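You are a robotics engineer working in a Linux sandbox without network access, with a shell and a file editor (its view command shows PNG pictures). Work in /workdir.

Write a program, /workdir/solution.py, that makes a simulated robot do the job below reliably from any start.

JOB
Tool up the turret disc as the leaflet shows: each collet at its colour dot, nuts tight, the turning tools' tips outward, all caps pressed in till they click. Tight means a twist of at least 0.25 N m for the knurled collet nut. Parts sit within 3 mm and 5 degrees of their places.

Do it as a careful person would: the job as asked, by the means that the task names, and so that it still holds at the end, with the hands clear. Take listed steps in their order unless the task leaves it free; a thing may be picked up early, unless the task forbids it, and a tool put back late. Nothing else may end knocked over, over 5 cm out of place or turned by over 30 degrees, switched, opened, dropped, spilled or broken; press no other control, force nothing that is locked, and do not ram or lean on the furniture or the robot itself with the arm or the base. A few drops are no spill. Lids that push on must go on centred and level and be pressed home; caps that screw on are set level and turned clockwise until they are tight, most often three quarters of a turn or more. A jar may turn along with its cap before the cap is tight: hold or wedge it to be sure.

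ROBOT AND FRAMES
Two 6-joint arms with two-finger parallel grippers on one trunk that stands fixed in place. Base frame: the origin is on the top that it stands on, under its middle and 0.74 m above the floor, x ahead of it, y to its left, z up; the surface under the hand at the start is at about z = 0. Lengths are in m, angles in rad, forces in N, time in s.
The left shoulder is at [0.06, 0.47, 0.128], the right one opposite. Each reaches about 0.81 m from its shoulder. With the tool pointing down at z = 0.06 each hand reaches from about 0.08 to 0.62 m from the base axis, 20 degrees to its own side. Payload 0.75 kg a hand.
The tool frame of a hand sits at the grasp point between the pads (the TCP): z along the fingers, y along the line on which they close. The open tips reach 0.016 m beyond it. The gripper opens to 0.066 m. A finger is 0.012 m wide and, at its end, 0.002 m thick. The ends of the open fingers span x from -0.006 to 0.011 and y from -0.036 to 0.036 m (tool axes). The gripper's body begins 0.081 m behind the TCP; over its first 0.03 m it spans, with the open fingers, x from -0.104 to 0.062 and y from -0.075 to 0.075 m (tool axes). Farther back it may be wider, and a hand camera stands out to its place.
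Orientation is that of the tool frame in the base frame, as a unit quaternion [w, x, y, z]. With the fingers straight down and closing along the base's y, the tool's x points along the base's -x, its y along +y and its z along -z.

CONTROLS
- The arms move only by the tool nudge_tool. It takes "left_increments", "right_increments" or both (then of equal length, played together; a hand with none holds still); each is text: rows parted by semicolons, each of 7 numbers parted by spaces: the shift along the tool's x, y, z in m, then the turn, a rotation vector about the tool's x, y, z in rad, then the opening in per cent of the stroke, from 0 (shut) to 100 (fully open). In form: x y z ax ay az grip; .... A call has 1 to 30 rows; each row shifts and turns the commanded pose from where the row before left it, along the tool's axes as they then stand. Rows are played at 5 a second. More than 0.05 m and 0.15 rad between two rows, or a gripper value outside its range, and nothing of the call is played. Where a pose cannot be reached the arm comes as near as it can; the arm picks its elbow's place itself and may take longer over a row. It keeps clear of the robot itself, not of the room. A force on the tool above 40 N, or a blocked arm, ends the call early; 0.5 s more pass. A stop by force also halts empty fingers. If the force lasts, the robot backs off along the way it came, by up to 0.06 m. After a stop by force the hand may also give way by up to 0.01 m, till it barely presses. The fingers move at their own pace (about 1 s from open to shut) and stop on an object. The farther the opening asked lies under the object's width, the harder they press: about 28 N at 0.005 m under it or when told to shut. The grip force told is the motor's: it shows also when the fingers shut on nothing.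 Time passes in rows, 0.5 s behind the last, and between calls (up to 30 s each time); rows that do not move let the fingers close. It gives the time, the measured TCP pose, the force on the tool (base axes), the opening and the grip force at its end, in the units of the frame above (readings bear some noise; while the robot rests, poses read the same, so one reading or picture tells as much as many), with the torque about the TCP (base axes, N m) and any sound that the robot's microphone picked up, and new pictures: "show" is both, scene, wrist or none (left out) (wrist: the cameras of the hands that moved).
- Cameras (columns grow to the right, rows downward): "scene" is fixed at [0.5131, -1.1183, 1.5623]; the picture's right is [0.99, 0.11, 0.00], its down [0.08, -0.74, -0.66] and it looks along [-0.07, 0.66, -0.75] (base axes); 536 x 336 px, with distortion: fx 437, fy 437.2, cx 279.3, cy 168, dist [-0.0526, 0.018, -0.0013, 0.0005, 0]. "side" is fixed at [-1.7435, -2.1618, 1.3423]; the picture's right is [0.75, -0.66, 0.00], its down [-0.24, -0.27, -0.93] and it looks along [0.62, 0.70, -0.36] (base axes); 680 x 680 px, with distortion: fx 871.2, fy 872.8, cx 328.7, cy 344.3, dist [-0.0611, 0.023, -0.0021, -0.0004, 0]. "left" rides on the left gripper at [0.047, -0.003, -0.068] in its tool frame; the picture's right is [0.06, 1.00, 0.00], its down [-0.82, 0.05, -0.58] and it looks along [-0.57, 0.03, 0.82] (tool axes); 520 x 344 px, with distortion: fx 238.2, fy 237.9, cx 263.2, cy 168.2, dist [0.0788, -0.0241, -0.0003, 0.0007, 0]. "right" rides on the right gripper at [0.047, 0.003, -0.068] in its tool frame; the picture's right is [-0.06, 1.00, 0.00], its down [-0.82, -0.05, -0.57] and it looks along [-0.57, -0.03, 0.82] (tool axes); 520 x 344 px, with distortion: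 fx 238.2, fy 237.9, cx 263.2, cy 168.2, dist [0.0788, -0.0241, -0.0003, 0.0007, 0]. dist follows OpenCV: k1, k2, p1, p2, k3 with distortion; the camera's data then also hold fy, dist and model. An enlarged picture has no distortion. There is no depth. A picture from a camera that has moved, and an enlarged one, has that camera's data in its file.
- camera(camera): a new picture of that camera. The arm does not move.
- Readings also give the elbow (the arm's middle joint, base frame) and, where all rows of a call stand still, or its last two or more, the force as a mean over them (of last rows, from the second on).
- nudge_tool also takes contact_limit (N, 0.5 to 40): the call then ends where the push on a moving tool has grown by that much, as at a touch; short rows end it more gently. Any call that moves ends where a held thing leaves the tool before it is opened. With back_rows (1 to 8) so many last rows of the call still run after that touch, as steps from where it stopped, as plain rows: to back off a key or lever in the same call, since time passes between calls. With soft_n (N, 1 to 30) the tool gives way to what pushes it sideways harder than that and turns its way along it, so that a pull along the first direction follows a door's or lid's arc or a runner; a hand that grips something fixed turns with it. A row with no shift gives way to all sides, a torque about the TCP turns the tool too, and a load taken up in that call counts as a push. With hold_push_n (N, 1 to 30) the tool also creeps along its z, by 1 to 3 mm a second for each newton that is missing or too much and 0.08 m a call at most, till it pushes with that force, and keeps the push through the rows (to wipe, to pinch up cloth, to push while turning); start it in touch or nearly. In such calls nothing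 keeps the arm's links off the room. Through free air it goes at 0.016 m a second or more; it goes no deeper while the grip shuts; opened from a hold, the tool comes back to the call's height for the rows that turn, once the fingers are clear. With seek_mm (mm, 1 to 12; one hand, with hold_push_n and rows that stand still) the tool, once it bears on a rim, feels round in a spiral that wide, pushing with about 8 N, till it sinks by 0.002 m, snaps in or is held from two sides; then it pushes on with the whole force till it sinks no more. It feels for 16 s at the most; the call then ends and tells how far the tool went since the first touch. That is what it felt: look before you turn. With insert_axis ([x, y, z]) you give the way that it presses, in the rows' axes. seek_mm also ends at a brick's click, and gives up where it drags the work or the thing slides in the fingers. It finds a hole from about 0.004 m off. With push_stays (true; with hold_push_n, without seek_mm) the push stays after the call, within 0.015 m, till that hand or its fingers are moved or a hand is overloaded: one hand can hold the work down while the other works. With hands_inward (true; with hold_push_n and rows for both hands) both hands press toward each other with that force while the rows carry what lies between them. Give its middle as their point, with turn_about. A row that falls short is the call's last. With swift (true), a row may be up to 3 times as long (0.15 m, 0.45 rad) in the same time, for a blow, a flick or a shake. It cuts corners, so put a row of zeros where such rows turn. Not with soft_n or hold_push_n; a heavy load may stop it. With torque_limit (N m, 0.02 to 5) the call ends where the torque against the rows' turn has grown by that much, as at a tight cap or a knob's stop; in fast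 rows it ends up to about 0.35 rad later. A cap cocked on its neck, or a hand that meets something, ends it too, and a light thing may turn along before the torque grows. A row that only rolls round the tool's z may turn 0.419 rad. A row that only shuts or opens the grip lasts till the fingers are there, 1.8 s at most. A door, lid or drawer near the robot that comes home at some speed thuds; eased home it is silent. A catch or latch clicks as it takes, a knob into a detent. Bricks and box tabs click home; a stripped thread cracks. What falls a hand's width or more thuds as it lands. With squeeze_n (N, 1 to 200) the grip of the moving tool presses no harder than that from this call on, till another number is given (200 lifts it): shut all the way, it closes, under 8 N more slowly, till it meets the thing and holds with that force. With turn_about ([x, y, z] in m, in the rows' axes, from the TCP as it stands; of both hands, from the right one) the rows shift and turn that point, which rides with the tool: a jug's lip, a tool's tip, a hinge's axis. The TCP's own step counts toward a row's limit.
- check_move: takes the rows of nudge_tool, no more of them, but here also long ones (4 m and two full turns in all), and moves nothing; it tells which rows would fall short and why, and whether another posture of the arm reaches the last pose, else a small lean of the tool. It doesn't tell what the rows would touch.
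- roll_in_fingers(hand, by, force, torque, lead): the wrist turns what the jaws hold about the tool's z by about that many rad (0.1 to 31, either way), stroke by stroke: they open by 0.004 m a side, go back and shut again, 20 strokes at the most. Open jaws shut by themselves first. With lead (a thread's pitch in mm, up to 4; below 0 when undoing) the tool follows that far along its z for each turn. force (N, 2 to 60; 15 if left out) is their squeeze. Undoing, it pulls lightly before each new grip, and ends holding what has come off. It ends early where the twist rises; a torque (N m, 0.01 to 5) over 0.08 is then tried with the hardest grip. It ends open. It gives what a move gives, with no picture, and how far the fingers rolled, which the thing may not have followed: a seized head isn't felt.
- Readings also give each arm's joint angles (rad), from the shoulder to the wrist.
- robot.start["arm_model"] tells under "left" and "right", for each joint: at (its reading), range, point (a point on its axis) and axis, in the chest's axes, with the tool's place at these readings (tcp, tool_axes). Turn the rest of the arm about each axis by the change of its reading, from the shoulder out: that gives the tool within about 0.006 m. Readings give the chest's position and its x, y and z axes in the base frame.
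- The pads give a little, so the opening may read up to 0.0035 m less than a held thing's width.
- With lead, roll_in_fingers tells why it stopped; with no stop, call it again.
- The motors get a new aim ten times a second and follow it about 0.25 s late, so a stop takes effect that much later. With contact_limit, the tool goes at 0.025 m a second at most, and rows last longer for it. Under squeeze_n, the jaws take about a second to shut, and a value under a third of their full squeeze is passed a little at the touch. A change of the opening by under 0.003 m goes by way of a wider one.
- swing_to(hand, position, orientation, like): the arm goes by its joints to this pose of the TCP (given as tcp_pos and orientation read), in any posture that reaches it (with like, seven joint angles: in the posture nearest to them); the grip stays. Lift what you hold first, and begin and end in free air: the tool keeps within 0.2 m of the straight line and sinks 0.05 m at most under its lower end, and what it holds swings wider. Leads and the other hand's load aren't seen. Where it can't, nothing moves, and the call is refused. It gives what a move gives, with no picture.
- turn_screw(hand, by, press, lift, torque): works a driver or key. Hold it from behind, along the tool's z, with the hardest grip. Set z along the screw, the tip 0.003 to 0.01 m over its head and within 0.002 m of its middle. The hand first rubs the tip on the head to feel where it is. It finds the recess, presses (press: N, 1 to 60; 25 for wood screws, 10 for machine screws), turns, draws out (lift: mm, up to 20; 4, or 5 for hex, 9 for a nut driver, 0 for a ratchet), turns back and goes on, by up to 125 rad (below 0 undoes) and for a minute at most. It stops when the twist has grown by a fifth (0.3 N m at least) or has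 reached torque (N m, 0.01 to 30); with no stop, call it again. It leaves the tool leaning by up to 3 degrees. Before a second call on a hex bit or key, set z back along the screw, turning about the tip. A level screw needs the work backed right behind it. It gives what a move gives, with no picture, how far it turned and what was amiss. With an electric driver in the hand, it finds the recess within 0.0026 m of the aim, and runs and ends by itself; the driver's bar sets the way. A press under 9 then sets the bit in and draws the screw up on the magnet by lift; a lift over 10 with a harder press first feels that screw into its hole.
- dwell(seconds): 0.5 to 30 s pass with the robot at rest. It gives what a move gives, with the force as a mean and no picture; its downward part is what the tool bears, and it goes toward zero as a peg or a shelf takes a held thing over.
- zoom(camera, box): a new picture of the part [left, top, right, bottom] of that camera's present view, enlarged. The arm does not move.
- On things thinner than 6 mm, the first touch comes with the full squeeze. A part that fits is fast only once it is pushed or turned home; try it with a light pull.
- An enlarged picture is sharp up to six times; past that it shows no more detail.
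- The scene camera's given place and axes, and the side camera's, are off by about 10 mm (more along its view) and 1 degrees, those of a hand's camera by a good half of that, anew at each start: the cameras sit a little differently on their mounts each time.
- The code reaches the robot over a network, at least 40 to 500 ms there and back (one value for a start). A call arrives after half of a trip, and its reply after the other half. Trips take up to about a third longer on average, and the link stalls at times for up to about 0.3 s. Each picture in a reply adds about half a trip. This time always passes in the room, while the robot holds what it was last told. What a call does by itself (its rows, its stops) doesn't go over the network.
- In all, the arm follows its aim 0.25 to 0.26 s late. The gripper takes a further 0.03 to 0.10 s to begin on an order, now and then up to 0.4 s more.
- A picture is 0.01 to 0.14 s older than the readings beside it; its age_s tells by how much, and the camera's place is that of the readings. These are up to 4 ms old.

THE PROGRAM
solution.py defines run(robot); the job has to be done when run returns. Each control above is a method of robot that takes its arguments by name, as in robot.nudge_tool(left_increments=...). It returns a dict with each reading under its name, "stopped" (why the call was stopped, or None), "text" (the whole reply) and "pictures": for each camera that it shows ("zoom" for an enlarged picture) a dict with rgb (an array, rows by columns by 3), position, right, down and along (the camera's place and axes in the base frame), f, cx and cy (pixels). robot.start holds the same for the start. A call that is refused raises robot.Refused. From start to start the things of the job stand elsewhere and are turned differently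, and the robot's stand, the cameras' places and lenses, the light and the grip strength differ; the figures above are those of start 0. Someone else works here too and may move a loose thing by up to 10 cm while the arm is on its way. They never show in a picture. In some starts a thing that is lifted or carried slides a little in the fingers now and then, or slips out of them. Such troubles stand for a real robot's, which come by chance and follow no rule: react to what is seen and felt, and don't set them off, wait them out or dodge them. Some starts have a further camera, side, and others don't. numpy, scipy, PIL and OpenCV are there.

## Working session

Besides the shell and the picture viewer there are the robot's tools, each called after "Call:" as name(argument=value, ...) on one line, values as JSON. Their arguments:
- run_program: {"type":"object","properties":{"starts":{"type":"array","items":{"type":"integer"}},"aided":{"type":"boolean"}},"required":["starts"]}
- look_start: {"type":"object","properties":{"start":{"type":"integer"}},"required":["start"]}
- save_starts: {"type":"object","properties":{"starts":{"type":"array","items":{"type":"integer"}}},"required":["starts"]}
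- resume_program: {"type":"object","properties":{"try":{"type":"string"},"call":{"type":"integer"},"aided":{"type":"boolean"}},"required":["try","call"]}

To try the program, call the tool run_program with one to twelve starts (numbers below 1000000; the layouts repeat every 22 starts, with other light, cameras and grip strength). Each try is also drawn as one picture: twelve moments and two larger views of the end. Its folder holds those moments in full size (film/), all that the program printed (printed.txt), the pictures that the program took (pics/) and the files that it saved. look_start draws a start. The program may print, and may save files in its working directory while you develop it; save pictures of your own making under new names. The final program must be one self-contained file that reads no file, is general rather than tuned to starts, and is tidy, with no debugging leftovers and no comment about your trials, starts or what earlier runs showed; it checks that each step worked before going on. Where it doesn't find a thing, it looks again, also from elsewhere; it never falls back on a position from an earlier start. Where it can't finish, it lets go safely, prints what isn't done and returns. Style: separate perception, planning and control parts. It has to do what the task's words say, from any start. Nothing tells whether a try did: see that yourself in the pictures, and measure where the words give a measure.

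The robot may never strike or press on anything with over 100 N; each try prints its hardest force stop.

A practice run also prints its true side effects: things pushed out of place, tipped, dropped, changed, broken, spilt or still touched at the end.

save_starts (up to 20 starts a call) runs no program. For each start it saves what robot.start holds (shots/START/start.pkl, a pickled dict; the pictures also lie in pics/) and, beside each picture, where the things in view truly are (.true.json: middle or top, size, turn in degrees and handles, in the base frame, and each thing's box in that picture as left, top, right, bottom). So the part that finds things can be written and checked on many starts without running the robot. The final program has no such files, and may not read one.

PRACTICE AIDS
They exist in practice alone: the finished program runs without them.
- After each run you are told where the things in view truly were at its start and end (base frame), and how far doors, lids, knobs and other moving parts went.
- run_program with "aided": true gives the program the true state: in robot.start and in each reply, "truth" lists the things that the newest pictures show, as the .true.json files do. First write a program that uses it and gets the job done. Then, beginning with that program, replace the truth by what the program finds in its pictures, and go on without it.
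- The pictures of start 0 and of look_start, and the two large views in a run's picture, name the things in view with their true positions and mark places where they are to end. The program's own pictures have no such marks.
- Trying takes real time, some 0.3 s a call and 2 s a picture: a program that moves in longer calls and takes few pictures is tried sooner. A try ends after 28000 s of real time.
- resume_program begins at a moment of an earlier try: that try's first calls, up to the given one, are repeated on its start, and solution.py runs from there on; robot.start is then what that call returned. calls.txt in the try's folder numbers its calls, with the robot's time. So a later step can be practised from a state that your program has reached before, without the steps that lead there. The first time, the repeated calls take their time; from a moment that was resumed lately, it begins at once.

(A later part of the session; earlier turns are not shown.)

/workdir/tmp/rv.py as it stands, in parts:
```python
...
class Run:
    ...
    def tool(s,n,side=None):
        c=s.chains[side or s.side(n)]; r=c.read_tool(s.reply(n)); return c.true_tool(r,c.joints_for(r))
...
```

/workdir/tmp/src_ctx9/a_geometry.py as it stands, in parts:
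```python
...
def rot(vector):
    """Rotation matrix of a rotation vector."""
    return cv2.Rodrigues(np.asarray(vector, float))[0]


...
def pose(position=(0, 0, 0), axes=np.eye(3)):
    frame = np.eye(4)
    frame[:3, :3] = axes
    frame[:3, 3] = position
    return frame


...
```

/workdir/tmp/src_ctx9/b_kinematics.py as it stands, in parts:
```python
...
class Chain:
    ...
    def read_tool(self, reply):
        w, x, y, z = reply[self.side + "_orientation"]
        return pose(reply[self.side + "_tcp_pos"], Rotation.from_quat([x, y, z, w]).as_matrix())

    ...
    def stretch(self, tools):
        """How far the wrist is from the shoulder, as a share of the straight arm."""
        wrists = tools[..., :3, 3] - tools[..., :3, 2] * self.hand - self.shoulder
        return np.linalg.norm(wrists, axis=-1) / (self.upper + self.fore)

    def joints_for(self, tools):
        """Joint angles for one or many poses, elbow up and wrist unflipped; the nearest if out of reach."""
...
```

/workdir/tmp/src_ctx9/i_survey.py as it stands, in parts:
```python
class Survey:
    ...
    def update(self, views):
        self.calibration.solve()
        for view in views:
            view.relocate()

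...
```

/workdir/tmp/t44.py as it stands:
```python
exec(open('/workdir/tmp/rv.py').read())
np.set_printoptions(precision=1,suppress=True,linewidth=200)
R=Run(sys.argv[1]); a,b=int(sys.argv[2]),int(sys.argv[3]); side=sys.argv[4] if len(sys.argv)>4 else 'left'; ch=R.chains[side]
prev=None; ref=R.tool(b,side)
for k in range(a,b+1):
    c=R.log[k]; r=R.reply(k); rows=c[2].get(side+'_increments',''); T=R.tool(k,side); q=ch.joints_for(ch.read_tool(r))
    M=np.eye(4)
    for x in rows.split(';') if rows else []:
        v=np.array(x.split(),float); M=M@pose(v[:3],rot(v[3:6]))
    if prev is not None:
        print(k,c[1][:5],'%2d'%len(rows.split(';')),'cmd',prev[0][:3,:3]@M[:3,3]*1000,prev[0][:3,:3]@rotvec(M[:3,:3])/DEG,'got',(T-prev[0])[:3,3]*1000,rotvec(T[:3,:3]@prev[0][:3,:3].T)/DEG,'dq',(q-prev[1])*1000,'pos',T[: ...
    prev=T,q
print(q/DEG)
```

```bash
cd /workdir; sed -n 194,240p runs/035_start137/dev.txt | cut -c1-260; sed -n 41,86p runs/035_start137/dev.txt | cut -c1-260
```

```text
[946] == the red collet at station 2 t=1295 real 846
[946] pick red collet [ 373.  -230.7   38.3] up 1.0 r p0 h27 w25 c0.0 o41
[948]  pre 0.73 [ 1.   1.  -0.1]
[956]  grabbed gap 24.2 [ 0.4 -0.1 -0.2 -0.  -1.  -0. ]
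[960] insert the red collet at station 2 r p-1 h27 w25 c0.1 o41
[962]  held 0.59/111 [-0.  -0.2 -0.5] [-0.3  0.3  0. ]
[964]  seat disc 0.71/211 [0.2 0.8 0.5]
[965]  seat collet holder 0.59/189 [-0.2  0.1 -0.1]
[978]  lower True (0.3, 0) -0.6,0.1,35 1.0,0.0,34 -0.1,0.1,29 0.4,0.4,27 0.2,0.2,25 1.2,-0.4,24 0.2,-0.5,19 -0.2,-1.0,11 -0.3,-0.6,4 -0.3,-0.3,1(6N) 0.0,-0.3,1(8N) 0.2,-0.2,1(8N) 0.5,-0.1,1(10N)
[985]  done 0.77 [0.1 0.3 0.8] tilt 0.1
[985] == the yellow collet at station 4 t=1339 real 876
[985] pick yellow collet [ 399.8 -300.3   37.3] up 1.0 r p-19 h27 w25 c0.1 o41
[987]  pre 0.74 [0.2 0.2 0.2]
[994]  grabbed gap 24.2 [ 0.9  1.2  0.8  0.  -0.3  0. ]
[998] insert the yellow collet at station 4 r p-20 h26 w25 c0.9 o41
[1000]  held 0.61/126 [-1.3 -0.3 -0. ] [ 0.2 -1.3 -0.1]
[1002]  seat disc 0.61/176 [-0.   0.8  1. ]
[1003]  seat collet holder 0.64/161 [ 1.   0.4 -0.4]
[1015]  lower True (0.3, 0) 0.7,-0.0,40 0.0,-0.3,35 1.1,-0.3,34 -1.0,-0.4,24 0.4,-0.1,24 1.7,0.0,22 1.4,-0.1,18 0.8,-0.1,9 1.1,-0.2,3 1.1,0.3,1(8N) 1.2,0.2,1(9N) 1.4,0.2,1(10N)
[1022]  done 0.77 [-0.   0.6  2. ] tilt 0.9
[1022] == the green collet at station 7 t=1381 real 907
[1022] pick green collet [ 427.9 -369.9   38.3] up 1.0 r p50 h29 w25 c0.5 o41
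[1024]  pre 0.73 [ 1.  -0.7 -0.1]
[1030]  grabbed gap 23.8 [-0.7  1.8 -0.   0.5  0.7  1. ]
[1034] insert the green collet at station 7 r p50 h29 w25 c2.7 o41
[1037]  held 0.57/131 [0.4 0.9 0.6] [0.3 2.  0.8]
[1039]  seat disc 0.80/47 [-0.   0.9  0.2]
[1040]  seat collet holder 0.64/105 [ 0.1  0.6 -0.1]
[1054]  lower True (0.3, 0) 0.2,0.0,39 0.4,-0.9,33 0.2,-1.5,29 -0.5,-1.6,29 -0.8,-1.2,29 0.6,0.4,25 0.3,0.4,23 -0.2,0.6,21 0.7,0.1,16 -0.0,0.5,11 -0.4,0.1,3 -1.1,0.2,1(6N) -2.0,-0.0,1(9N) -2.1,0.1,2(10N)
[1060]  done 0.66 [0.2 0.5 2.6] tilt 1.0
[1066]  done 0.53 [0.7 0.6 1.4] tilt 0.3
[1066] TROUBLE the green collet has not gone all the way in
[1066] pick green collet [371.2 148.1  98.2] up 1.0 l p0 h27 w25 c0.1 o41
[1068]  pre 0.65 [ 0.8  0.  -0.2]
[1074]  grabbed gap 24.2 [-0.  -0.5 -0.2  0.2  0.2  0.1]
[1078]      stopped in row 1 (left hand): the held thing left the tool; the comman
[1078] TROUBLE the green collet slipped from the left hand
[1408] == clearing the hands t=2285 real 1393
[278] == the collet holder at station 4 t=477 real 303
[278] pick collet holder [555.2 245.1  39. ] up 1.0 l p-25 h40 w46 c0.1 o62
[280]  pre 0.63 [1.2 0.6 0.2]
[287]  grabbed gap 45.8 [-1.5 -0.  -0.5 -0.1 -0.2 -0.1]
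[292] insert the collet holder at station 4 l p-25 h41 w46 c1.4 o62
[294]  held 0.54/215 [-0.5  0.3 -0.7] [ 0.3  0.3 -0.3]
[296]  seat disc 0.69/86 [1.4 0.8 0.7]
[296]  lower False (0.3, 0) 
[299]  held 0.52/215 [ 0.3  0.5 -0.4] [ 0.3  0.2 -0.2]
[301]  seat disc 0.75/61 [1.  0.8 0.6]
[312]  lower False (0.3, 0) 0.6,0.6,50 0.5,0.7,46 1.1,0.2,45 0.6,0.5,40 0.3,0.5,36 -0.0,0.8,34 1.2,0.6,32 1.6,1.0,31 1.4,0.5,30 2.2,0.6,30(5N)
[317]  held 0.52/215 [ 0.4  0.3 -0. ] [ 0.1  1.  -0.2]
[319]  seat disc 0.77/70 [1.1 0.9 0.6]
[327]  lower False (0.3, 0) -0.1,-0.4,41 -0.0,1.1,38 -0.5,1.2,34 0.7,0.9,35 2.5,0.7,35 2.1,0.7,32 2.8,0.2,32 4.2,0.3,32(5N)
[333]  held 0.53/213 [-1.8  0.6 -2.5] [ 0.2  1.9 -0.2]
[335]  seat disc 0.59/78 [1.3 0.9 0.7]
[348]  lower False (1.5, 0) 1.7,-0.0,50 2.1,-0.2,48 0.5,0.3,42 2.4,-0.1,43 1.9,0.0,39 2.4,0.1,38 1.5,0.3,32 1.5,0.4,30 1.4,0.5,28 1.8,0.1,24
[354]  held 0.53/214 [1.8 0.4 2.5] [ 0.2 -1.8 -0.2]
[356]  seat disc 0.63/77 [1.1 0.8 0.8]
[359]  lower False (-1.1, 0) 
[362]  held 0.53/215 [0.5 0.3 0.9] [ 0.2 -0.1 -0.3]
[364]  seat disc 0.76/62 [1.3 0.9 0.7]
[372]  lower False (0.3, 1.3) 0.6,-0.9,49 1.0,1.2,45 -0.3,1.4,38 0.6,1.7,38 -0.1,1.7,32 1.3,1.4,31 1.6,0.1,30(6N) 3.9,-0.2,30(9N)
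[378]  held 0.42/215 [-1.1  0.1  1. ] [ 0.3 -4.3 -0.1]
[380]  seat disc 0.74/62 [1.  0.9 0.8]
[389]  lower False (0.3, -1.3) 1.7,-1.8,48 0.7,-1.8,41 1.2,-1.8,39 3.2,-2.0,39
[392]  held 0.51/215 [ 0.4  0.5 -0.9] [ 0.3 -1.4 -0.1]
[394]  seat disc 0.75/64 [1.1 0.9 0.8]
[396]  lower False (2.6, 0) 
[398]      stopped in row 2 (left hand): the force on the tool passed its limit a
[399]  held 0.54/214 [-0.3  0.5 -0.3] [ 0.2 -0.2 -0. ]
[401]  seat disc 0.68/91 [1.2 1.  0.5]
[405]  lower False (-2.3, 0) -2.4,-0.3,34 -1.8,-0.5,32 -1.2,-0.4,31 0.7,-0.2,30
[408]      stopped in row 2 (left hand): the force on the tool passed its limit a
[408] TROUBLE the collet holder does not go in
[413] insert the collet holder at station 4 l p-20 h40 w46 c4.2 o62
[414]      stopped in row 3 (left hand): the force on the tool passed its limit a
[414] TROUBLE the left arm was stopped on its way: stopped in row 3 (left hand): the force on the tool passed its limit at 40 N (the readings are from after the stop); the commanded pose is now the measured one
[427]      stopped in row 4 (left hand): the force on the tool passed its limit a
[427] TROUBLE the left arm was stopped on its way: stopped in row 4 (left hand): the force on the tool passed its limit at 40 N (the readings are from after the stop); the commanded pose is now the measured one
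[447] insert the collet holder at station 4 l p-20 h40 w46 c6.2 o62
[450]  held 0.50/195 [-2.4  0.6 -2.3] [ 0.1 -1.8 -0.1]
[452]  seat disc 0.72/94 [1.1 1.  0.7]
[464]  lower True (0.3, 0) 1.9,0.4,51 1.4,0.5,46 1.1,0.5,38 2.2,0.4,37 1.3,0.2,26 1.4,0.3,17 1.5,0.2,11 1.3,0.5,1 1.3,0.5,1 1.3,0.5,1 1.5,0.4,1
[471]  done 0.39 [ 1.1  0.4 -0.1] tilt 0.8
[471] == the collet holder at station 2 t=703 real 460
```

```bash
cd /workdir; sed -n 104,193p runs/035_start137/dev.txt | cut -c1-230
```

```text
[495] TROUBLE the right arm was stopped on its way: stopped in row 4 (right hand): the force on the tool passed its limit at 40 N (the readings are from after the stop); the commanded pose is now the measured one
[509] insert the collet holder at station 2 r p-19 h39 w46 c2.3 o62
[512]  held 0.53/215 [-2.3 -0.2  4.5] [-0.  -1.5  0.2]
[514]  seat disc 0.42/195 [0.3 1.  0.1]
[521]  lower False (0.3, 0) 0.8,-0.8,52 -0.6,-0.3,47 0.1,0.2,43 0.3,0.7,39 -0.6,0.7,34 0.6,0.9,32 1.7,0.1,31(10N)
[527]  held 0.54/214 [ 0.3 -0.4  0. ] [-0.1 -0.  -0.1]
[529]  seat disc 0.50/192 [1.  0.8 0.4]
[541]  lower False (0.3, 0) -0.6,0.2,49 0.7,1.2,48 0.2,0.9,45 0.8,1.5,43 1.3,1.3,41 -0.7,0.8,36 -0.0,0.9,35 0.1,0.9,35 -0.2,0.8,33 1.1,0.1,32
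[546]  held 0.56/213 [-0.1 -0.1 -0.5] [-0.1  0.  -0. ]
[548]  seat disc 0.45/188 [0.6 0.9 0.4]
[558]  lower False (0.3, 0) 1.5,1.2,50 -0.1,0.7,45 -0.1,0.8,41 0.5,0.1,38 1.2,0.2,33 0.5,0.4,31(7N) 2.4,0.5,32(11N)
[564]  held 0.55/214 [0.4 0.1 0. ] [-0.1  1.4  0.1]
[566]  seat disc 0.43/183 [ 0.7  0.9 -0.2]
[578]  lower False (1.5, 0) 1.1,0.5,50 1.9,0.9,48 1.3,0.6,45 1.9,0.8,44 1.3,0.5,40 2.8,-0.4,39 1.6,-0.7,35 1.3,-0.8,33 1.9,0.4,33(8N)
[584]  held 0.56/213 [ 0.  -0.3  0.1] [-0.1  0.4 -0.1]
[586]  seat disc 0.45/188 [0.5 0.7 0.3]
[600]  lower True (-1.1, 0) -0.6,-0.2,50 -1.7,-0.2,46 -1.1,0.3,42 -0.0,0.3,38 -1.3,-0.0,33 0.1,0.5,31 0.2,0.3,26 0.1,0.5,18 0.5,0.4,10 0.6,0.3,4 1.7,0.1,2(7N)
[607]  done 0.50 [0.7 1.  0.9] tilt 0.3
[607] == the collet holder at station 7 t=879 real 574
[607] pick collet holder [568.1 463.7  38.2] up 1.0 l p0 h37 w46 c0.0 o62
[610]  pre 0.70 [1.3 0.4 0.3]
[616]  grabbed gap 45.8 [ 0.2 -0.7  0.6  0.   0.3  0.2]
[622] insert the collet holder at station 7 l p0 h36 w46 c0.0 o62
[624]  held 0.24/214 [-0.4  0.4  0.8] [-0.2  0.1 -0.3]
[626]  seat disc 0.72/267 [ 1.3 -0.5  0.4]
[637]  lower False (0.3, 0) 0.3,1.3,46 0.2,1.5,43 0.7,1.5,41 0.0,0.9,36 -0.1,0.6,33 -0.2,0.5,29 0.5,0.4,28(5N) 0.5,0.2,28(14N)
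[643]  held 0.26/215 [-0.6  0.3  2.5] [-0.3 -0.4  0.1]
[645]  seat disc 0.71/280 [ 1.3 -0.2  0.2]
[655]  lower False (0.3, 0) 0.3,0.0,49 0.2,0.2,46 0.9,0.5,42 -1.2,-1.2,36 -0.8,-0.7,34 0.3,0.5,30 1.5,1.8,28 1.9,1.1,28(10N)
[661]  held 0.27/212 [ 0.2  0.5 -1.5] [ 0.1  4.4 -0. ]
[663]  seat disc 0.66/279 [ 1.4 -0.4  0.5]
[674]  lower False (0.3, 0) 0.7,1.5,51 1.4,1.9,50 -1.0,1.6,45 -1.0,1.5,42 -0.1,2.6,41 0.5,1.3,37 1.4,1.4,36 -0.2,-0.2,32 0.8,0.4,31 1.3,1.2,29(8N)
[679]  held 0.28/212 [0.4 0.3 0.2] [ 0.2 -0.2 -0.1]
[681]  seat disc 0.63/243 [ 1.4 -0.3  0.3]
[691]  lower False (1.5, 0) 1.6,1.1,50 1.7,1.0,46 1.7,0.7,43 1.9,0.8,39 1.8,-0.3,35 1.6,-0.5,33 2.3,0.4,29 2.7,1.0,29(11N)
[696]  held 0.27/212 [-0.2  0.3 -0.1] [ 0.2 -0.3 -0.1]
[698]  seat disc 0.68/262 [ 1.3 -0.5  0.5]
[708]  lower False (-1.1, 0) 0.0,0.7,52 0.9,1.4,49 -1.1,0.3,44 -0.9,0.6,41 -1.2,0.5,37 -0.5,1.1,33 -1.7,0.5,28 -1.0,-0.1,27(5N) -1.0,-0.3,27(17N)
[713]  held 0.28/212 [-0.3  0.5 -0.1] [ 0.1  0.1 -0. ]
[715]  seat disc 0.64/259 [ 1.3 -0.4  0.6]
[725]  lower False (0.3, 1.3) 0.8,2.9,50 0.4,2.4,46 0.4,2.5,42 -0.0,2.1,38 0.4,2.5,34 -0.4,1.9,29 0.0,1.4,28(8N) -0.1,1.2,28(15N)
[731]  held 0.25/212 [0.7 0.5 0.2] [ 0.5  0.1 -0.1]
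[733]  seat disc 0.65/249 [ 1.6 -0.6  0.6]
[743]  lower False (0.3, -1.3) 1.5,-0.5,49 0.7,-1.0,45 0.4,-1.4,41 0.3,-0.4,37 -0.1,-0.5,33 0.4,-0.3,29 -0.8,0.1,28(7N) -0.9,0.2,28(15N)
[748]  held 0.26/212 [-0.5  0.4  0. ] [ 0.2 -0.3 -0.1]
[750]  seat disc 0.65/252 [ 1.7 -0.3  0.4]
[759]  lower False (2.6, 0) 2.1,2.0,50 5.0,2.1,48 3.1,0.1,42 3.6,0.7,40 2.5,-0.0,36 2.0,0.1,34 2.6,0.7,30 2.4,1.1,29(10N)
[765]  held 0.26/212 [0.1 0.6 0.2] [ 0.4  0.  -0.1]
[767]  seat disc 0.64/267 [ 1.5 -0.4  0.5]
[778]  lower False (-2.3, 0) -1.9,0.6,49 -2.4,1.2,47 -2.2,1.6,44 -3.0,1.3,40 -2.4,1.4,36 -2.3,1.0,34 -2.0,0.4,30 -1.0,-0.3,26(5N) -1.0,-0.2,26(17N)
[783] TROUBLE the collet holder does not go in
[783] insert the collet holder at station 7 l p-3 h39 w46 c0.4 o62
[786]  held 0.28/211 [ 1.9 -0.2  0. ] [-0.3  0.4  0.4]
[788]  seat disc 0.74/91 [0.3 0.5 0.6]
[798]  lower True (0.3, 0) -0.7,-1.4,49 1.9,-0.1,44 1.1,-1.3,42 0.4,-1.8,38 1.1,-0.8,34 0.1,-0.6,30 -0.1,-0.7,27 0.1,-0.3,19 -0.2,-0.3,18(14N)
[805]  done 0.52 [-0.3  1.5  0.8] tilt 0.6
[805] == the turning holder at station 5 t=1098 real 719
[805] pick turning holder [306.2 380.9  38.7] up 1.0 l p25 h40 w46 c0.2 o62
[807]  pre 0.03 [ 3.  -7.6 -0. ]
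[807] TROUBLE the turning holder is not where it was seen
[824] pick turning holder [599.2 331.9  39.3] up 1.0 l p-25 h40 w46 c0.1 o62
[826]  pre 0.65 [1.4 1.  0.5]
[832]  grabbed gap 45.8 [-1.5 -0.3  0.7 -0.2  0.1  0.1]
[837] insert the turning holder at station 5 l p-24 h40 w46 c1.2 o62
[839]  held 0.50/181 [-0.7  0.9 -0.4] [0.1 0.2 0.1]
[841]  seat disc 0.67/68 [1.2 0.8 1.2]
[841]  lower False (0.3, 0) 
[844]  held 0.51/182 [ 1.  -0.  -0.3] [0.  0.1 0.2]
[846]  seat disc 0.74/57 [0.8 1.  0.7]
[855]  lower False (0.3, 0) 0.4,-0.5,49 0.5,-1.0,47 0.4,-0.9,43 0.9,0.1,39 1.8,-0.8,39 1.2,-0.0,34 0.5,-0.9,32
[859]  held 0.52/182 [-0.1 -0.1 -0.1] [-0.1  0.   0.1]
[861]  seat disc 0.73/59 [0.8 1.1 0.7]
[877]  lower True (0.3, 0) 0.3,-0.5,51 0.8,0.2,47 0.5,0.7,44 1.5,-0.1,41 0.1,0.7,36 1.0,-0.1,36 0.8,-0.3,34 0.7,0.2,29 0.7,0.3,26 1.1,0.1,19 1.3,0.1,10 1.3,0.2,2 1.5,0.3,2 1.6,0.5,1(8N) 1.9,0.5,1(13N)
[884]  done 0.57 [1.  0.6 2. ] tilt 0.8
[884] == the turning holder at station 1 t=1208 real 786
[884] pick turning holder [297.7 321.4  38.3] up -1.0 l p180 h45 w46 c0.0 o62
[886]  pre 0.58 [ 1.3  0.6 -0.4]
[893]  grabbed gap 45.8 [ 0.2 -0.5  0.4  0.3 -0.8  0.4]
[897] hand over [340.  97. 220.] l p179 h45 w46 c1.1 o58 | r p-14 h61 w32 c0.7 o44
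[899]  held 0.35/131 [1.  0.5 1.2] [ 0.1  0.4 -0.1]
[901]  offer 0.48/183 [-0.1  1.8  1.1]
[908]  grabbed gap 31.7 [ 0.8 -0.8  1.  -0.2 -0.5  0.5]
[913] insert the turning holder at station 1 r p-15 h60 w32 c0.2 o48
[916]  held 0.51/166 [ 0.2 -0.3 -0.5] [ 0.3  0.7 -0.4]
[918]  seat disc 0.64/110 [0.2 1.4 0.8]
[918]  lower False (0.3, 0) 
[922]  held 0.49/166 [-1.6 -0.7 -1.9] [ 0.1 -0.6 -0.3]
[924]  seat disc 0.69/136 [0.2 0.8 0.7]
[939]  lower True (0.3, 0) 0.8,-0.3,51 0.6,-0.4,48 1.0,-0.8,44 0.3,-0.3,40 -0.5,-0.1,35 -0.5,-0.1,35 -0.0,-0.0,36 1.0,-0.3,36 2.6,-1.0,36 1.7,0.6,29 1.4,0.5,24 1.6,0.5,19 1.9,0.5,16 2.7,0.5,11
[946]  done 0.72 [-0.4  0.5  1.7] tilt 0.6
```

```bash
cd /workdir; cat > tmp/t60.py <<'E'
exec(open('/workdir/tmp/rv.py').read())
import re
for name in sys.argv[1:]:
    R=Run(name); L=open(R.dir+'/dev.txt').read().split('\n'); cur=None; out=[]
    for l in L:
        m=re.match(r'\[(\d+)\] insert the (.*) ([lr]) (p-?\d+)',l)
        if m: cur=[m.group(2).replace('at station ',''),m.group(3),m.group(4),[],None]; out.append(cur)
        m=re.match(r'\[(\d+)\]  lower (True|False) \(.*?\)(.*)',l)
        if m and cur:
            n=int(m.group(1)); side='left' if cur[1]=='l' else 'right'
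            cur[3].append('T' if m.group(2)=='True' else 'F' if m.group(3).strip() else '0'); cur[4]=R.chains[side].stretch(R.tool(n,side))
    print(name,' | '.join('%s %s%s %.2f %s'%(c[0],c[1],c[2],c[4] or 0,''.join(c[3])) for c in out))
E
python tmp/t60.py 035_start134 035_start136 035_start137 035_start138; python tmp/t44.py 035_start137 913 922 right | cut -c1-250
```

```text
035_start134 orange cap in the middle lp0 0.78 T | blue cap 3 lp0 0.90 T | blue cap 6 lp0 0.79 T | blue cap 8 lp9 0.69 T | collet holder 4 lp-10 0.88 T | collet holder 2 lp0 0.79 T | collet holder 7 lp0 0.67 T | turning holder 5 lp0 0.88 T | turning holder 1 lp0 0.69 T | red collet 2 rp25 0.89 T | yellow collet 4 rp49 0.89 T | green collet 7 lp0 0.69 T | spot drill 2 rp29 0.88 T | twist drill 4 rp49 0.90 FT | reamer 7 lp59 0.00  | reamer 7 lp66 0.77 FF | reamer 7 lp60 0.76 FT | nut 7 lp0 0.70 T | nut 4 lp-13 0.79 FFFF | nut 4 lp-28 0.76 FFFFT | nut 2 rp30 0.87 T | facing tool 1 lp24 0.79 F | facing tool 1 lp38 0.82 FFFFFF | facing tool 1 lp39 0.82 T
035_start136 orange cap in the middle lp0 0.79 T | blue cap 3 lp-5 0.89 T | blue cap 6 lp1 0.78 T | blue cap 8 lp6 0.66 FT | collet holder 4 lp-8 0.88 T | collet holder 2 lp0 0.82 T | collet holder 7 lp1 0.67 FT | turning holder 5 lp0 0.89 T | turning holder 1 lp0 0.72 T | red collet 2 rp-9 0.89 T | yellow collet 4 rp24 0.89 T | green collet 7 lp0 0.70 T | spot drill 2 rp-14 0.87 T | twist drill 4 rp29 0.87 T | reamer 7 rp60 0.94 T | nut 7 lp-8 0.65 T | nut 4 rp30 0.86 T | nut 2 rp-14 0.80 FFFFT
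035_start137 orange cap in the middle lp0 0.91 T | blue cap 3 lp24 0.90 FT | blue cap 6 lp0 0.90 T | blue cap 8 lp0 0.75 T | collet holder 4 lp-25 0.97 0FFF0FF0F | collet holder 4 lp-20 0.00  | collet holder 4 lp-20 0.97 T | collet holder 2 rp-19 0.00  | collet holder 2 rp-19 0.76 FFFFT | collet holder 7 lp0 0.78 FFFFFFFFF | collet holder 7 lp-3 0.80 T | turning holder 5 lp-24 0.91 0FT | turning holder 1 rp-15 0.88 0T | red collet 2 rp-1 0.89 T | yellow collet 4 rp-20 0.91 T | green collet 7 rp50 0.93 T
035_start138 orange cap in the middle lp-8 0.93 T | blue cap 3 rp0 0.85 FT | blue cap 6 lp10 0.91 T | blue cap 8 lp0 0.81 T | collet holder 4 lp30 0.98 FF | collet holder 4 lp29 0.96 T | collet holder 2 lp30 0.95 T | collet holder 7 lp40 0.00  | collet holder 7 lp40 0.89 T | turning holder 5 lp39 0.90 T | turning holder 1 lp0 0.89 T | red collet 2 rp0 0.84 T | yellow collet 4 rp-15 0.90 T | green collet 7 rp49 0.88 T | spot drill 2 rp0 0.84 T | twist drill 4 rp-20 0.88 T | reamer 7 rp39 0.90 T | nut 7 rp40 0.91 T | nut 4 rp-19 0.86 T | nut 2 rp1 0.84 T | facing tool 1 rp-9 0.89 T | threading tool 5 lp60 0.85 FT
914 nudge 30 cmd [-99.2  33.7 -32.7] [   3.5 -116.5  104.8] got [-86.8  29.8 -33.2] [   0.4 -114.5  105.2] dq [  269.6   247.8  -741.5 -1383.1   605.4 -1284.8] pos [252.7  53.8 169.8] F [ -6.5 -13.8  -3.4] 
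915 nudge  9 cmd [17.9 -6.4  7. ] [ -5.8 -17.3  18.1] got [18.5 -6.4  7.4] [ -5.6 -17.3  17.3] dq [  52.3   40.2 -134.8 -259.6  109.3 -248.4] pos [271.1  47.3 177.1] F [ -7.4 -15.5  -3.5] 
916 zoom  1 cmd [0. 0. 0.] [0. 0. 0.] got [0. 0. 0.] [0. 0. 0.] dq [0. 0. 0. 0. 0. 0.] pos [271.1  47.3 177.1] F [ -7.4 -15.5  -3.5] 
917 nudge  2 cmd [ -1.6  -3.6 -23.4] [ 1.6  0.1 -0.3] got [ -2.5   0.2 -40. ] [-0.2  0.6  0.2] dq [   1.4   -0.8  134.2   10.7 -124.3  -16.6] pos [268.6  47.5 137.1] F [ 9.1 19.5 -0.5] 
918 camer  1 cmd [0. 0. 0.] [0. 0. 0.] got [0. 0. 0.] [0. 0. 0.] dq [0. 0. 0. 0. 0. 0.] pos [268.6  47.5 137.1] F [ 9.1 19.5 -0.5] 
919 nudge  1 cmd [-0.1  0.1  8.8] [0. 0. 0.] got [-1.2 -2.5  2.6] [-0.5  0.1  0.1] dq [ 0.4 -5.  -1.4 -1.4 15.4  0.8] pos [267.5  45.  139.8] F [ 1.9  3.7 -4.7] 
920 nudge  1 cmd [1.1 2.6 6.1] [0. 0. 0.] got [ 0.7  2.3 13.6] [ 0.6 -0.2 -0. ] dq [ -0.2  -0.3 -43.3   1.1  31.8   3.8] pos [268.2  47.3 153.4] F [-0.9 -3.  -4.1] 
921 nudge  2 cmd [-1.6  0.1 45.3] [ 3.  -1.1 -0. ] got [-0.5 -0.5 38.6] [ 2.5 -0.7  0. ] dq [ -2.2 -34.  -63.6   6.5  53.5   4.5] pos [267.7  46.8 192. ] F [ 5.   9.8 -1. ] 
922 zoom  1 cmd [0. 0. 0.] [0. 0. 0.] got [0. 0. 0.] [0. 0. 0.] dq [0. 0. 0. 0. 0. 0.] pos [267.7  46.8 192. ] F [ 5.   9.8 -1. ] 
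[ 65.3  31.6  52.5   8.8  80.3 -24.7]
```

```bash
cd /workdir; cat > tmp/t61.py <<'E'
exec(open('/workdir/tmp/rv.py').read())
R=Run(sys.argv[1])
for n in map(int,sys.argv[2:]):
    c=R.log[n]; print(n,c[1],{k:(v if len(str(v))<300 else str(v)[:100]) for k,v in c[2].items()}); print('   ',' / '.join(l for l in c[3]['text'].split('\n') if not l.startswith(('left_','chest')))[:900])
E
python tmp/t61.py 035_start137 914 915 917;  python tmp/t44.py 035_start137 837 843 left | cut -c1-250; python tmp/t44.py 035_start137 292 299 left | cut -c1-250
```

```text
914 nudge_tool {'right_increments': '-0.010512 -0.003752 0.007754 0.024328 -0.021855 -0.036490 0.000000;0.001590 -0.003139 0.002024 0.016', 'show': 'none'}
    t: 1262.7 / right_tcp_pos: [0.2521, 0.0583, 0.1719] / right_orientation: [0.023, -0.554, 0.8, 0.229] / right_wrist_force: [-6.5, -13.8, -3.4] / right_wrist_torque: [0.26, -0.05, -0.08] / right_finger_gap: 0.0317 / right_finger_force: 26.1 / right_joint angles: [1.089, 0.552, 0.0, 1.026, 0.394, 1.316, -0.175] / right_elbow: [0.1559, -0.2859, 0.3519] / right joints allow a turn about the tool's z of: [3.142, -2.793] / stops so far: 11, the hardest at 40 N
915 nudge_tool {'right_increments': '-0.000111 -0.002521 -0.001242 0.038063 0.015263 -0.068271 0.000000;-0.000065 -0.002413 -0.001318 0.0', 'show': 'none'}
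    t: 1265.4 / right_tcp_pos: [0.2695, 0.0519, 0.1778] / right_orientation: [0.085, -0.697, 0.704, 0.105] / right_wrist_force: [-7.4, -15.5, -3.5] / right_wrist_torque: [0.25, 0.0, -0.08] / right_finger_gap: 0.0317 / right_finger_force: 25.6 / right_joint angles: [1.141, 0.592, 0.0, 0.892, 0.136, 1.426, -0.426] / right_elbow: [0.15, -0.273, 0.3439] / right joints allow a turn about the tool's z of: [3.491, -2.618] / stops so far: 11, the hardest at 40 N
917 nudge_tool {'right_increments': '0.006563 0.000394 0.013465 -0.003925 -0.008357 0.005579 0.000000;0.002647 0.000867 0.008396 0.002331 -0.019932 -0.000230 0.000000', 'show': 'none'}
    t: 1267.1 / right_tcp_pos: [0.2672, 0.052, 0.1378] / right_orientation: [0.08, -0.697, 0.705, 0.107] / right_wrist_force: [9.1, 19.5, -0.5] / right_wrist_torque: [-0.18, -0.02, 0.01] / right_finger_gap: 0.0317 / right_finger_force: 25.8 / right_joint angles: [1.143, 0.592, 0.0, 1.025, 0.147, 1.302, -0.44] / right_elbow: [0.15, -0.273, 0.3439] / right joints allow a turn about the tool's z of: [3.491, -2.618] / stops so far: 11, the hardest at 40 N
838 nudge 15 cmd [-115.9 -293.    53.4] [ 0.9 -0.3 15.6] got [-129.2 -293.9   57. ] [ 0.9 -1.7 15. ] dq [-677.8  254.6 -627.5  363.3  526.5 -953.5] pos [471.4  38.9 155.9] F [-10.3  14.9  -9.6] 
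839 zoom  1 cmd [0. 0. 0.] [0. 0. 0.] got [0. 0. 0.] [0. 0. 0.] dq [0. 0. 0. 0. 0. 0.] pos [471.4  38.9 155.9] F [-10.3  14.9  -9.6] 
840 nudge  2 cmd [  0.4   5.4 -17.4] [-1.2 -0.9  0.7] got [  2.5   7.2 -40.5] [0.6 0.4 1.3] dq [   9.9   -6.8  145.4   12.2 -113.6  -57.3] pos [473.9  46.1 115.4] F [ 16.6 -22.2  -5.2] 
841 camer  1 cmd [0. 0. 0.] [0. 0. 0.] got [0. 0. 0.] [0. 0. 0.] dq [0. 0. 0. 0. 0. 0.] pos [473.9  46.1 115.4] F [ 16.6 -22.2  -5.2] 
842 nudge  1 cmd [-2.2 -1.6  9.6] [0. 0. 0.] got [-0.8  1.5 10.6] [-0.1 -0.1  0.4] dq [ -0.3 -10.6 -15.6   0.   24.8   1.2] pos [473.1  47.7 126. ] F [  3.6  -3.2 -10.2] 
843 nudge  3 cmd [ 0.4 -0.1 49.7] [-2.2 -1.5 -0.4] got [-0.7 -1.4 50. ] [-2.  -1.7 -0.7] dq [ -2.4 -35.6 -94.9  -6.1  75.6  39.5] pos [472.4  46.3 176. ] F [  3.   -3.5 -10.4] 
[-52.4  39.2  45.1  21.3  80.6 -50.7]
293 nudge 13 cmd [-102.6 -277.3   55.2] [ 0.8 -0.4  3.1] got [-117.3 -274.3   59.6] [ 1.  -2.1  2.8] dq [-595.9  281.7 -687.9  330.4  331.3 -757.6] pos [438.9 -27.1 158.7] F [-8.  10.7 -8.9] 
294 zoom  1 cmd [0. 0. 0.] [0. 0. 0.] got [0. 0. 0.] [0. 0. 0.] dq [0. 0. 0. 0. 0. 0.] pos [438.9 -27.1 158.7] F [-8.  10.7 -8.9] 
295 nudge  2 cmd [ -0.5   2.8 -23.8] [-1.  -0.5  0.1] got [  1.6   3.2 -41.8] [0.3 0.5 0.4] dq [   6.3   -9.5  154.2   -0.2 -134.6  -11.8] pos [440.5 -23.9 116.9] F [ 14.1 -18.4  -3.8] 
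296 camer  1 cmd [0. 0. 0.] [0. 0. 0.] got [0. 0. 0.] [0. 0. 0.] dq [0. 0. 0. 0. 0. 0.] pos [440.5 -23.9 116.9] F [ 14.1 -18.4  -3.8] 
297 nudge  1 cmd [ 0.9 -2.3  9. ] [0. 0. 0.] got [ 0.8 -0.6 12. ] [-0.3 -0.3  0.2] dq [ -0.5  -3.2 -32.    2.2  27.2  -1.8] pos [441.3 -24.5 128.9] F [-1.2  3.1 -8.8] 
298 nudge  3 cmd [ 0.1  0.3 45.1] [-1.8 -1.5 -0.3] got [-0.6 -0.9 36.7] [-1.2 -0.9 -0.4] dq [ -0.7 -15.2 -87.6  -4.9  75.4  13.3] pos [440.8 -25.4 165.5] F [ 2.9 -4.  -8.9] 
299 zoom  1 cmd [0. 0. 0.] [0. 0. 0.] got [0. 0. 0.] [0. 0. 0.] dq [0. 0. 0. 0. 0. 0.] pos [440.8 -25.4 165.5] F [ 2.9 -4.  -8.9] 
[-53.7  41.5  42.8   5.   71.8  -6.1]
```

```bash
cd /workdir; cat > tmp/t62.py <<'E'
exec(open('/workdir/tmp/rv.py').read())
np.set_printoptions(precision=0,suppress=True,linewidth=200)
def commands(R,side):
    ch=R.chains[side]; C=ch.read_tool(R.D['start']); out={}; rep=dict(R.D['start'])
    for k in sorted(R.log):
        c=R.log[k]; rep.update(c[3]); rows=c[2].get(side+'_increments','')
        if not rows: continue
        for x in rows.split(';'):
            v=np.array(x.split(),float); C=C@pose(v[:3],rot(v[3:6]))
        if c[3].get('stopped') and 'measured one' in c[3]['stopped']: C=ch.read_tool(rep)
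        out[k]=(C.copy(),ch.read_tool(rep),np.array(rep[side+'_wrist_force']),len(rows.split(';')),c[3].get('stopped'),rep[side+'_finger_gap'],rep['t'])
    return out
if __name__=='__main__':
    R=Run(sys.argv[1]); a,b=int(sys.argv[2]),int(sys.argv[3]); side=sys.argv[4]; ch=R.chains[side]; prev=None
    for k,(C,T,F,n,st,g,t) in commands(R,side).items():
        q=ch.joints_for(T)
        if a<=k<=b: print(k,'%2d'%n,'t%.1f'%t,'lag',(ch.joints_for(C)-q)*1000,'xyz',(C-T)[:3,3]*1000,'dq',(q-prev)*1000,'str %.3f %.3f'%(ch.stretch(C),ch.stretch(T)),F,(st or '')[:30])
        prev=q
E
python tmp/t62.py 035_start137 900 939 right;  python tmp/t62.py 035_start137 280 300 left
```

```text
900 28 t1237.6 lag [  6.  15.   5.  10. -11.  -4.] xyz [ 1.  2. -9.] dq [  737.   627.   188.  1629. -1021.  1167.] str 0.637 0.639 [2. 1. 3.] 
902  3 t1239.6 lag [  5.  12. -10.  10.  -8. -14.] xyz [ 2.  3. -2.] dq [  85.  109. -110.   73.  -67.  -12.] str 0.683 0.680 [-6. -5.  1.] 
903  1 t1240.7 lag [  6.  10.  -9.   2. -18.  -4.] xyz [ 2.  3. -3.] dq [ 18.   3. -26.  -6. -11.  22.] str 0.693 0.690 [-5. -5. -0.] 
904  1 t1241.7 lag [  8.  13.  -9.  11. -16. -10.] xyz [ 1.  4. -4.] dq [  6.  13. -16.  -3. -10.   4.] str 0.699 0.695 [-6. -6. -0.] 
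905  1 t1242.7 lag [  5.  13. -13.   5. -12.  -7.] xyz [ 3.  4. -2.] dq [ 15.  12.  -8.  13. -13.  -6.] str 0.703 0.698 [-6. -7. -0.] 
906  1 t1243.7 lag [  9.  15. -11.   7. -15.  -7.] xyz [ 1.  5. -4.] dq [  3.  13. -24.  -5.  -5.   9.] str 0.711 0.707 [-5. -7.  1.] 
907  1 t1244.7 lag [  6.  13.  -8.   5. -16.  -7.] xyz [ 2.  3. -5.] dq [  7.   4.   1.  12.  -3. -10.] str 0.710 0.707 [-2. -5.  1.] 
908  1 t1245.9 lag [  6.  13.  -7.   8. -14.  -8.] xyz [ 2.  3. -5.] dq [ 1.  0. -1. -3. -2.  1.] str 0.710 0.707 [-4. -7.  1.] 
914 30 t1262.7 lag [  5.   2. -10.   0. -10.   1.] xyz [-1.  4.  3.] dq [  275.   259.  -741. -1387.   598. -1287.] str 0.917 0.915 [ -6. -14.  -3.] 
915  9 t1265.4 lag [  5.   5. -19.  -5.  -1.   0.] xyz [-0.  4.  4.] dq [  52.   40. -135. -260.  109. -248.] str 0.943 0.940 [ -7. -16.  -4.] 
917  2 t1267.1 lag [ -1. -38.   6.   2. -15.  -1.] xyz [ 1.  1. 20.] dq [   1.   -1.  134.   11. -124.  -17.] str 0.914 0.915 [ 9. 20. -0.] 
919  1 t1268.6 lag [ -1. -35. -19.   3.  -2.   2.] xyz [ 2.  3. 26.] dq [ 0. -5. -1. -1. 15.  1.] str 0.919 0.916 [ 2.  4. -5.] 
920  1 t1269.6 lag [ -2. -23. -16.   1.  -5.   3.] xyz [ 2.  3. 19.] dq [ -0.  -0. -43.   1.  32.   4.] str 0.927 0.924 [-1. -3. -4.] 
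921  2 t1270.8 lag [ -1. -36. -12.  -2.  -8.   6.] xyz [ 1.  0. 25.] dq [ -2. -34. -64.   6.  53.   5.] str 0.938 0.936 [ 5. 10. -1.] 
923  3 t1273.0 lag [  6. -30.  -4.  -5.  -7.   4.] xyz [-2.  2. 19.] dq [   1.   -5.  122.   -7. -115.   -9.] str 0.913 0.912 [ 8. 18.  0.] 
925  1 t1274.5 lag [  6. -26.  -7.  -4.  -7.   7.] xyz [-2.  2. 17.] dq [  3.  -1.  11.  -1. -12.  -2.] str 0.912 0.910 [ 9. 18. -0.] 
926  1 t1275.5 lag [  6. -24.  -6.  -5.  -7.   5.] xyz [-1.  2. 16.] dq [  0.   0.   8.   2. -11.  -0.] str 0.910 0.908 [ 7. 17.  0.] 
927  1 t1276.5 lag [  5. -23.  -5.  -4.  -7.   3.] xyz [-1.  2. 15.] dq [ -0.  -2.  13.  -0. -13.  -0.] str 0.907 0.906 [ 7. 15. -0.] 
928  1 t1277.6 lag [  5. -24.  -3.  -3.  -7.   1.] xyz [-1.  2. 14.] dq [  0.   1.  11.  -0. -14.  -0.] str 0.904 0.903 [ 7. 16. -0.] 
929  1 t1278.6 lag [  5. -25.   1.  -4. -10.   1.] xyz [-1.  2. 14.] dq [ -0.  -0.  14.   1. -11.  -2.] str 0.900 0.900 [ 8. 14. -1.] 
930  1 t1279.6 lag [  4. -23.  -8.  -2.  -5.   1.] xyz [-1.  3. 16.] dq [  0.  -1.  19.  -1. -17.  -2.] str 0.898 0.896 [ 7. 16.  0.] 
931  1 t1280.6 lag [  4. -17. -13.  -1.  -4.   2.] xyz [-0.  4. 14.] dq [ 0. -1.  2. -1. -2. -1.] str 0.898 0.896 [ 3.  8. -0.] 
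932  1 t1281.6 lag [  3. -12. -14.  -0.  -5.   2.] xyz [-0.  4. 12.] dq [ 1. -1.  0. -1. -1. -1.] str 0.899 0.896 [1. 4. 1.] 
933  1 t1282.6 lag [  3. -11.  -9.  -1.  -9.   2.] xyz [ 0.  4. 10.] dq [-0.  1. -3.  1. -1. -1.] str 0.898 0.896 [2. 4. 0.] 
934  1 t1283.7 lag [  3. -10.  -5.  -2.  -5.   0.] xyz [-0.  2.  8.] dq [ -0.  -2.   6.   1. -12.  -0.] str 0.896 0.895 [ 4. 10.  1.] 
935  1 t1284.7 lag [  0. -20.  -2.  -2.  -2.   4.] xyz [ 0.  0. 12.] dq [  2.   2.  19.   1. -16.  -7.] str 0.891 0.891 [ 8. 15.  0.] 
936  1 t1285.7 lag [ -2. -21.  -3.  -1.   2.   5.] xyz [ 1. -0. 13.] dq [ -0.  -1.  17.   1. -18.  -6.] str 0.887 0.887 [ 7. 18.  0.] 
937  1 t1286.7 lag [ -3. -16.  -2.   1.   0.   1.] xyz [ 2.  0. 10.] dq [  1.  -0.  18.  -1. -22.  -1.] str 0.883 0.883 [ 7. 15. -0.] 
938  1 t1287.7 lag [ -1. -10.   4.  -2.  -9.   0.] xyz [1. 0. 5.] dq [ -1.  -0.  11.   4. -14.  -3.] str 0.879 0.880 [ 5. 13.  2.] 
939  1 t1288.7 lag [-1. -3.  0. -4. -6.  0.] xyz [2. 0. 2.] dq [ -1.  -1.  20.   4. -26.  -4.] str 0.875 0.875 [4. 9. 2.] 
281  3 t483.6 lag [ -1.  13. -10.  14.  -7.  -4.] xyz [ 4.  0. -3.] dq [-22. 102. -37.  23. -67. -21.] str 0.786 0.783 [-8.  3.  0.] 
282  1 t484.6 lag [-3. 10. -7. 14. -8. -3.] xyz [ 3. -0. -3.] dq [  1.  16.  -5.  -3. -10.   3.] str 0.786 0.784 [-8.  3.  1.] 
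283  1 t485.6 lag [-0. 11. -8. 11. -8. -3.] xyz [ 3.  1. -3.] dq [ -7.  13.  -3.   3. -11.  -3.] str 0.787 0.785 [-9.  3.  1.] 
284  1 t486.6 lag [-1. 12. -9. 11. -8. -2.] xyz [ 3.  0. -3.] dq [ 1. 14. -5. -2. -9.  2.] str 0.789 0.786 [-8.  3.  0.] 
285  1 t487.7 lag [ -1.  13. -11.  12.  -7.  -3.] xyz [ 4. -0. -3.] dq [ -4.  14.  -3.  -1. -11.  -1.] str 0.791 0.787 [-8.  4.  2.] 
286  1 t488.7 lag [ -1.  13. -11.   9.  -7.  -1.] xyz [ 3. -0. -3.] dq [-1.  7. -4.  3. -3. -2.] str 0.792 0.789 [-8.  3.  1.] 
287  1 t490.1 lag [ 2. 11. -6.  5. -6.  5.] xyz [ 3.  1. -4.] dq [-3.  2. -4.  4. -1. -6.] str 0.792 0.790 [-11.   4.   2.] 
288  1 t491.1 lag [ 2. -9. -6.  4. -8.  5.] xyz [4. 0. 8.] dq [ -0.   1. -18.  10.  38. -14.] str 0.797 0.795 [-7.  3. -6.] 
289  1 t492.1 lag [  2. -22.  -8.   2.  -7.   7.] xyz [ 5. -0. 15.] dq [ -0.   0. -27.  11.  39. -16.] str 0.806 0.803 [-3.  1. -9.] 
290  1 t493.1 lag [  2. -33. -10.   7.  -8.  -0.] xyz [ 7.  0. 22.] dq [  0.  -2. -27.   4.  41.  -6.] str 0.814 0.811 [  3.  -2. -11.] 
291  1 t494.2 lag [  3. -35.  -9.  13.  -6.  -5.] xyz [ 6.  2. 22.] dq [  1.  -9. -31.   1.  38.  -5.] str 0.823 0.820 [  3.  -1. -11.] 
292  1 t495.2 lag [  0. -34. -10.  13.  -8.  -8.] xyz [ 5.  1. 22.] dq [  5. -13. -13.   3.  29.  -2.] str 0.827 0.824 [  3.  -0. -11.] 
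293 13 t498.6 lag [  5. -11.   8.   1. -16.  -1.] xyz [3. 1. 5.] dq [-596.  282. -688.  330.  331. -758.] str 0.966 0.967 [-8. 11. -9.] 
295  2 t500.4 lag [  4. -44.  14.  -1. -19.   2.] xyz [ 2.  0. 23.] dq [   6.  -10.  154.   -0. -135.  -12.] str 0.942 0.944 [ 14. -18.  -4.] 
297  1 t501.9 lag [  2. -29.  -5.  -4.  -7.   6.] xyz [ 2. -1. 20.] dq [ -0.  -3. -32.   2.  27.  -2.] str 0.950 0.949 [-1.  3. -9.] 
298  3 t503.3 lag [  2. -42.  -6.  -3.  -6.   4.] xyz [ 0.  0. 29.] dq [ -1. -15. -88.  -5.  75.  13.] str 0.963 0.962 [ 3. -4. -9.] 
300  2 t505.1 lag [  0. -42.  11.   5. -18.  -8.] xyz [ 1. -0. 23.] dq [   1.  -12.  114.   -1. -108.   -4.] str 0.943 0.945 [ 14. -18.  -3.] 
```

```bash
cd /workdir; python tmp/t44.py 035_start137 921 940 right | cut -c1-250 | awk '{print}' | sed 's/  */ /g'
```

```text
922 zoom 1 cmd [0. 0. 0.] [0. 0. 0.] got [0. 0. 0.] [0. 0. 0.] dq [0. 0. 0. 0. 0. 0.] pos [267.7 46.8 192. ] F [ 5. 9.8 -1. ] 
923 nudge 3 cmd [ -1.6 -2.3 -40.8] [-1.2 -0.2 0. ] got [ 1.5 -0.5 -34.3] [-0.3 -0.4 -0.3] dq [ 0.7 -5.2 122.4 -7.5 -114.8 -9. ] pos [269.2 46.2 157.7] F [ 8.5 18.4 0.5] 
924 camer 1 cmd [0. 0. 0.] [0. 0. 0.] got [0. 0. 0.] [0. 0. 0.] dq [0. 0. 0. 0. 0. 0.] pos [269.2 46.2 157.7] F [ 8.5 18.4 0.5] 
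925 nudge 1 cmd [-0.9 1. -4. ] [0. 0. 0.] got [-1.2 0.6 -2.7] [ 0.1 -0.1 0.2] dq [ 2.8 -0.9 10.9 -0.6 -11.9 -1.6] pos [268. 46.8 155. ] F [ 8.9 17.7 -0.1] 
926 nudge 1 cmd [ 0.2 0.2 -4. ] [0. 0. 0.] got [-0. 0.6 -2.5] [ 0.2 0. -0.1] dq [ 0.1 0.4 8.4 1.5 -11.4 -0.2] pos [268. 47.4 152.5] F [ 7.2 16.7 0. ] 
927 nudge 1 cmd [ 0.3 -0.6 -4. ] [0. 0. 0.] got [ 0.1 -0.3 -3. ] [ 0.1 -0.1 -0.1] dq [ -0. -1.9 13.5 -0.4 -13.2 -0.3] pos [268. 47.2 149.5] F [ 6.6 15.4 -0.3] 
928 nudge 1 cmd [ 0.1 -0.4 -4. ] [0. 0. 0.] got [ 0.3 0.3 -3.5] [ 0.1 -0.1 -0.1] dq [ 0. 0.7 10.8 -0.2 -13.6 -0.3] pos [268.3 47.5 146. ] F [ 7. 16.1 -0.4] 
929 nudge 1 cmd [-0.2 -0.8 -4. ] [0. 0. 0.] got [-0.3 -0.6 -4. ] [-0.1 0.1 0. ] dq [ -0.2 -0.3 13.6 1.4 -11.2 -2.3] pos [268. 46.9 142. ] F [ 8.2 14.5 -0.6] 
930 nudge 1 cmd [ 0.2 -0.1 -4. ] [0. 0. 0.] got [-0.2 -0.8 -5.3] [-0.1 -0.1 0. ] dq [ 0.4 -1.1 19.3 -1.1 -17.4 -1.9] pos [267.7 46.1 136.7] F [ 6.9 16.1 0.3] 
931 nudge 1 cmd [ 0.3 0.8 -1.4] [0. 0. 0.] got [-0.1 0. 0.2] [ 0.1 -0.1 0.1] dq [ 0.4 -1.4 2. -0.7 -2.2 -1.1] pos [267.6 46.1 136.9] F [ 3.4 7.7 -0.3] 
932 nudge 1 cmd [ 0.3 0.7 -1.6] [0. 0. 0.] got [-0.2 0.3 0.5] [ 0.1 -0.1 0.1] dq [ 0.8 -0.9 0.2 -0.6 -1.3 -0.5] pos [267.4 46.4 137.4] F [1.2 3.9 0.8] 
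933 nudge 1 cmd [ 0.4 0.3 -2. ] [0. 0. 0.] got [0.3 0.8 0.2] [0.2 0. 0. ] dq [-0.3 1.5 -2.6 1.3 -1.4 -0.6] pos [267.7 47.2 137.6] F [2.2 4.4 0.2] 
934 nudge 1 cmd [ 0.1 -0.7 -2.2] [0. 0. 0.] got [ 0.5 1. -0. ] [ 0.5 -0.1 -0.1] dq [ -0.3 -2.3 5.7 1.4 -12.4 -0.4] pos [268.2 48.2 137.5] F [ 4.2 10.3 0.7] 
935 nudge 1 cmd [-0.6 -2.3 -2.2] [0. 0. 0.] got [-1.4 -0.6 -6.7] [-0.2 0. 0.4] dq [ 1.9 1.8 18.6 0.9 -15.6 -6.7] pos [266.8 47.6 130.9] F [ 7.7 15.1 0. ] 
936 nudge 1 cmd [ 1. -1.5 -4. ] [0. 0. 0.] got [ 0.1 -0.5 -4.7] [ 0.1 -0.1 0.2] dq [ -0.5 -0.6 17.2 0.9 -17.9 -6.1] pos [266.8 47.2 126.2] F [ 7.2 18.5 0.2] 
937 nudge 1 cmd [ 0.2 -0.1 -8. ] [0. 0. 0.] got [-0.2 0. -5. ] [ 0.2 -0.1 -0.1] dq [ 0.8 -0.4 18.1 -0.5 -21.7 -0.5] pos [266.7 47.2 121.2] F [ 7.1 14.7 -0.5] 
938 nudge 1 cmd [ 0.2 -0. -8. ] [0. 0. 0.] got [ 0.1 0. -3. ] [ 0.2 0.1 -0. ] dq [ -1.4 -0.1 11.1 4.3 -13.7 -3.1] pos [266.8 47.2 118.1] F [ 5.2 12.9 2.4] 
939 nudge 1 cmd [ 0.2 -0. -8. ] [0. 0. 0.] got [ 0. 0.2 -4.9] [ 0.4 -0.1 -0. ] dq [ -0.5 -1. 19.8 3.7 -25.7 -3.6] pos [266.8 47.4 113.2] F [4.5 9.2 2.3] 
940 nudge 1 cmd [-0.8 1.1 6.1] [0. 0. 0.] got [-0. -0.1 -0.1] [0. 0. 0.] dq [-0.1 -0.3 0.8 0.1 -0.5 -0.2] pos [266.8 47.3 113.1] F [ 0.2 -0.1 -5.3] 
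[ 65.6 30.9 69.1 9.1 62.8 -26.9]
```

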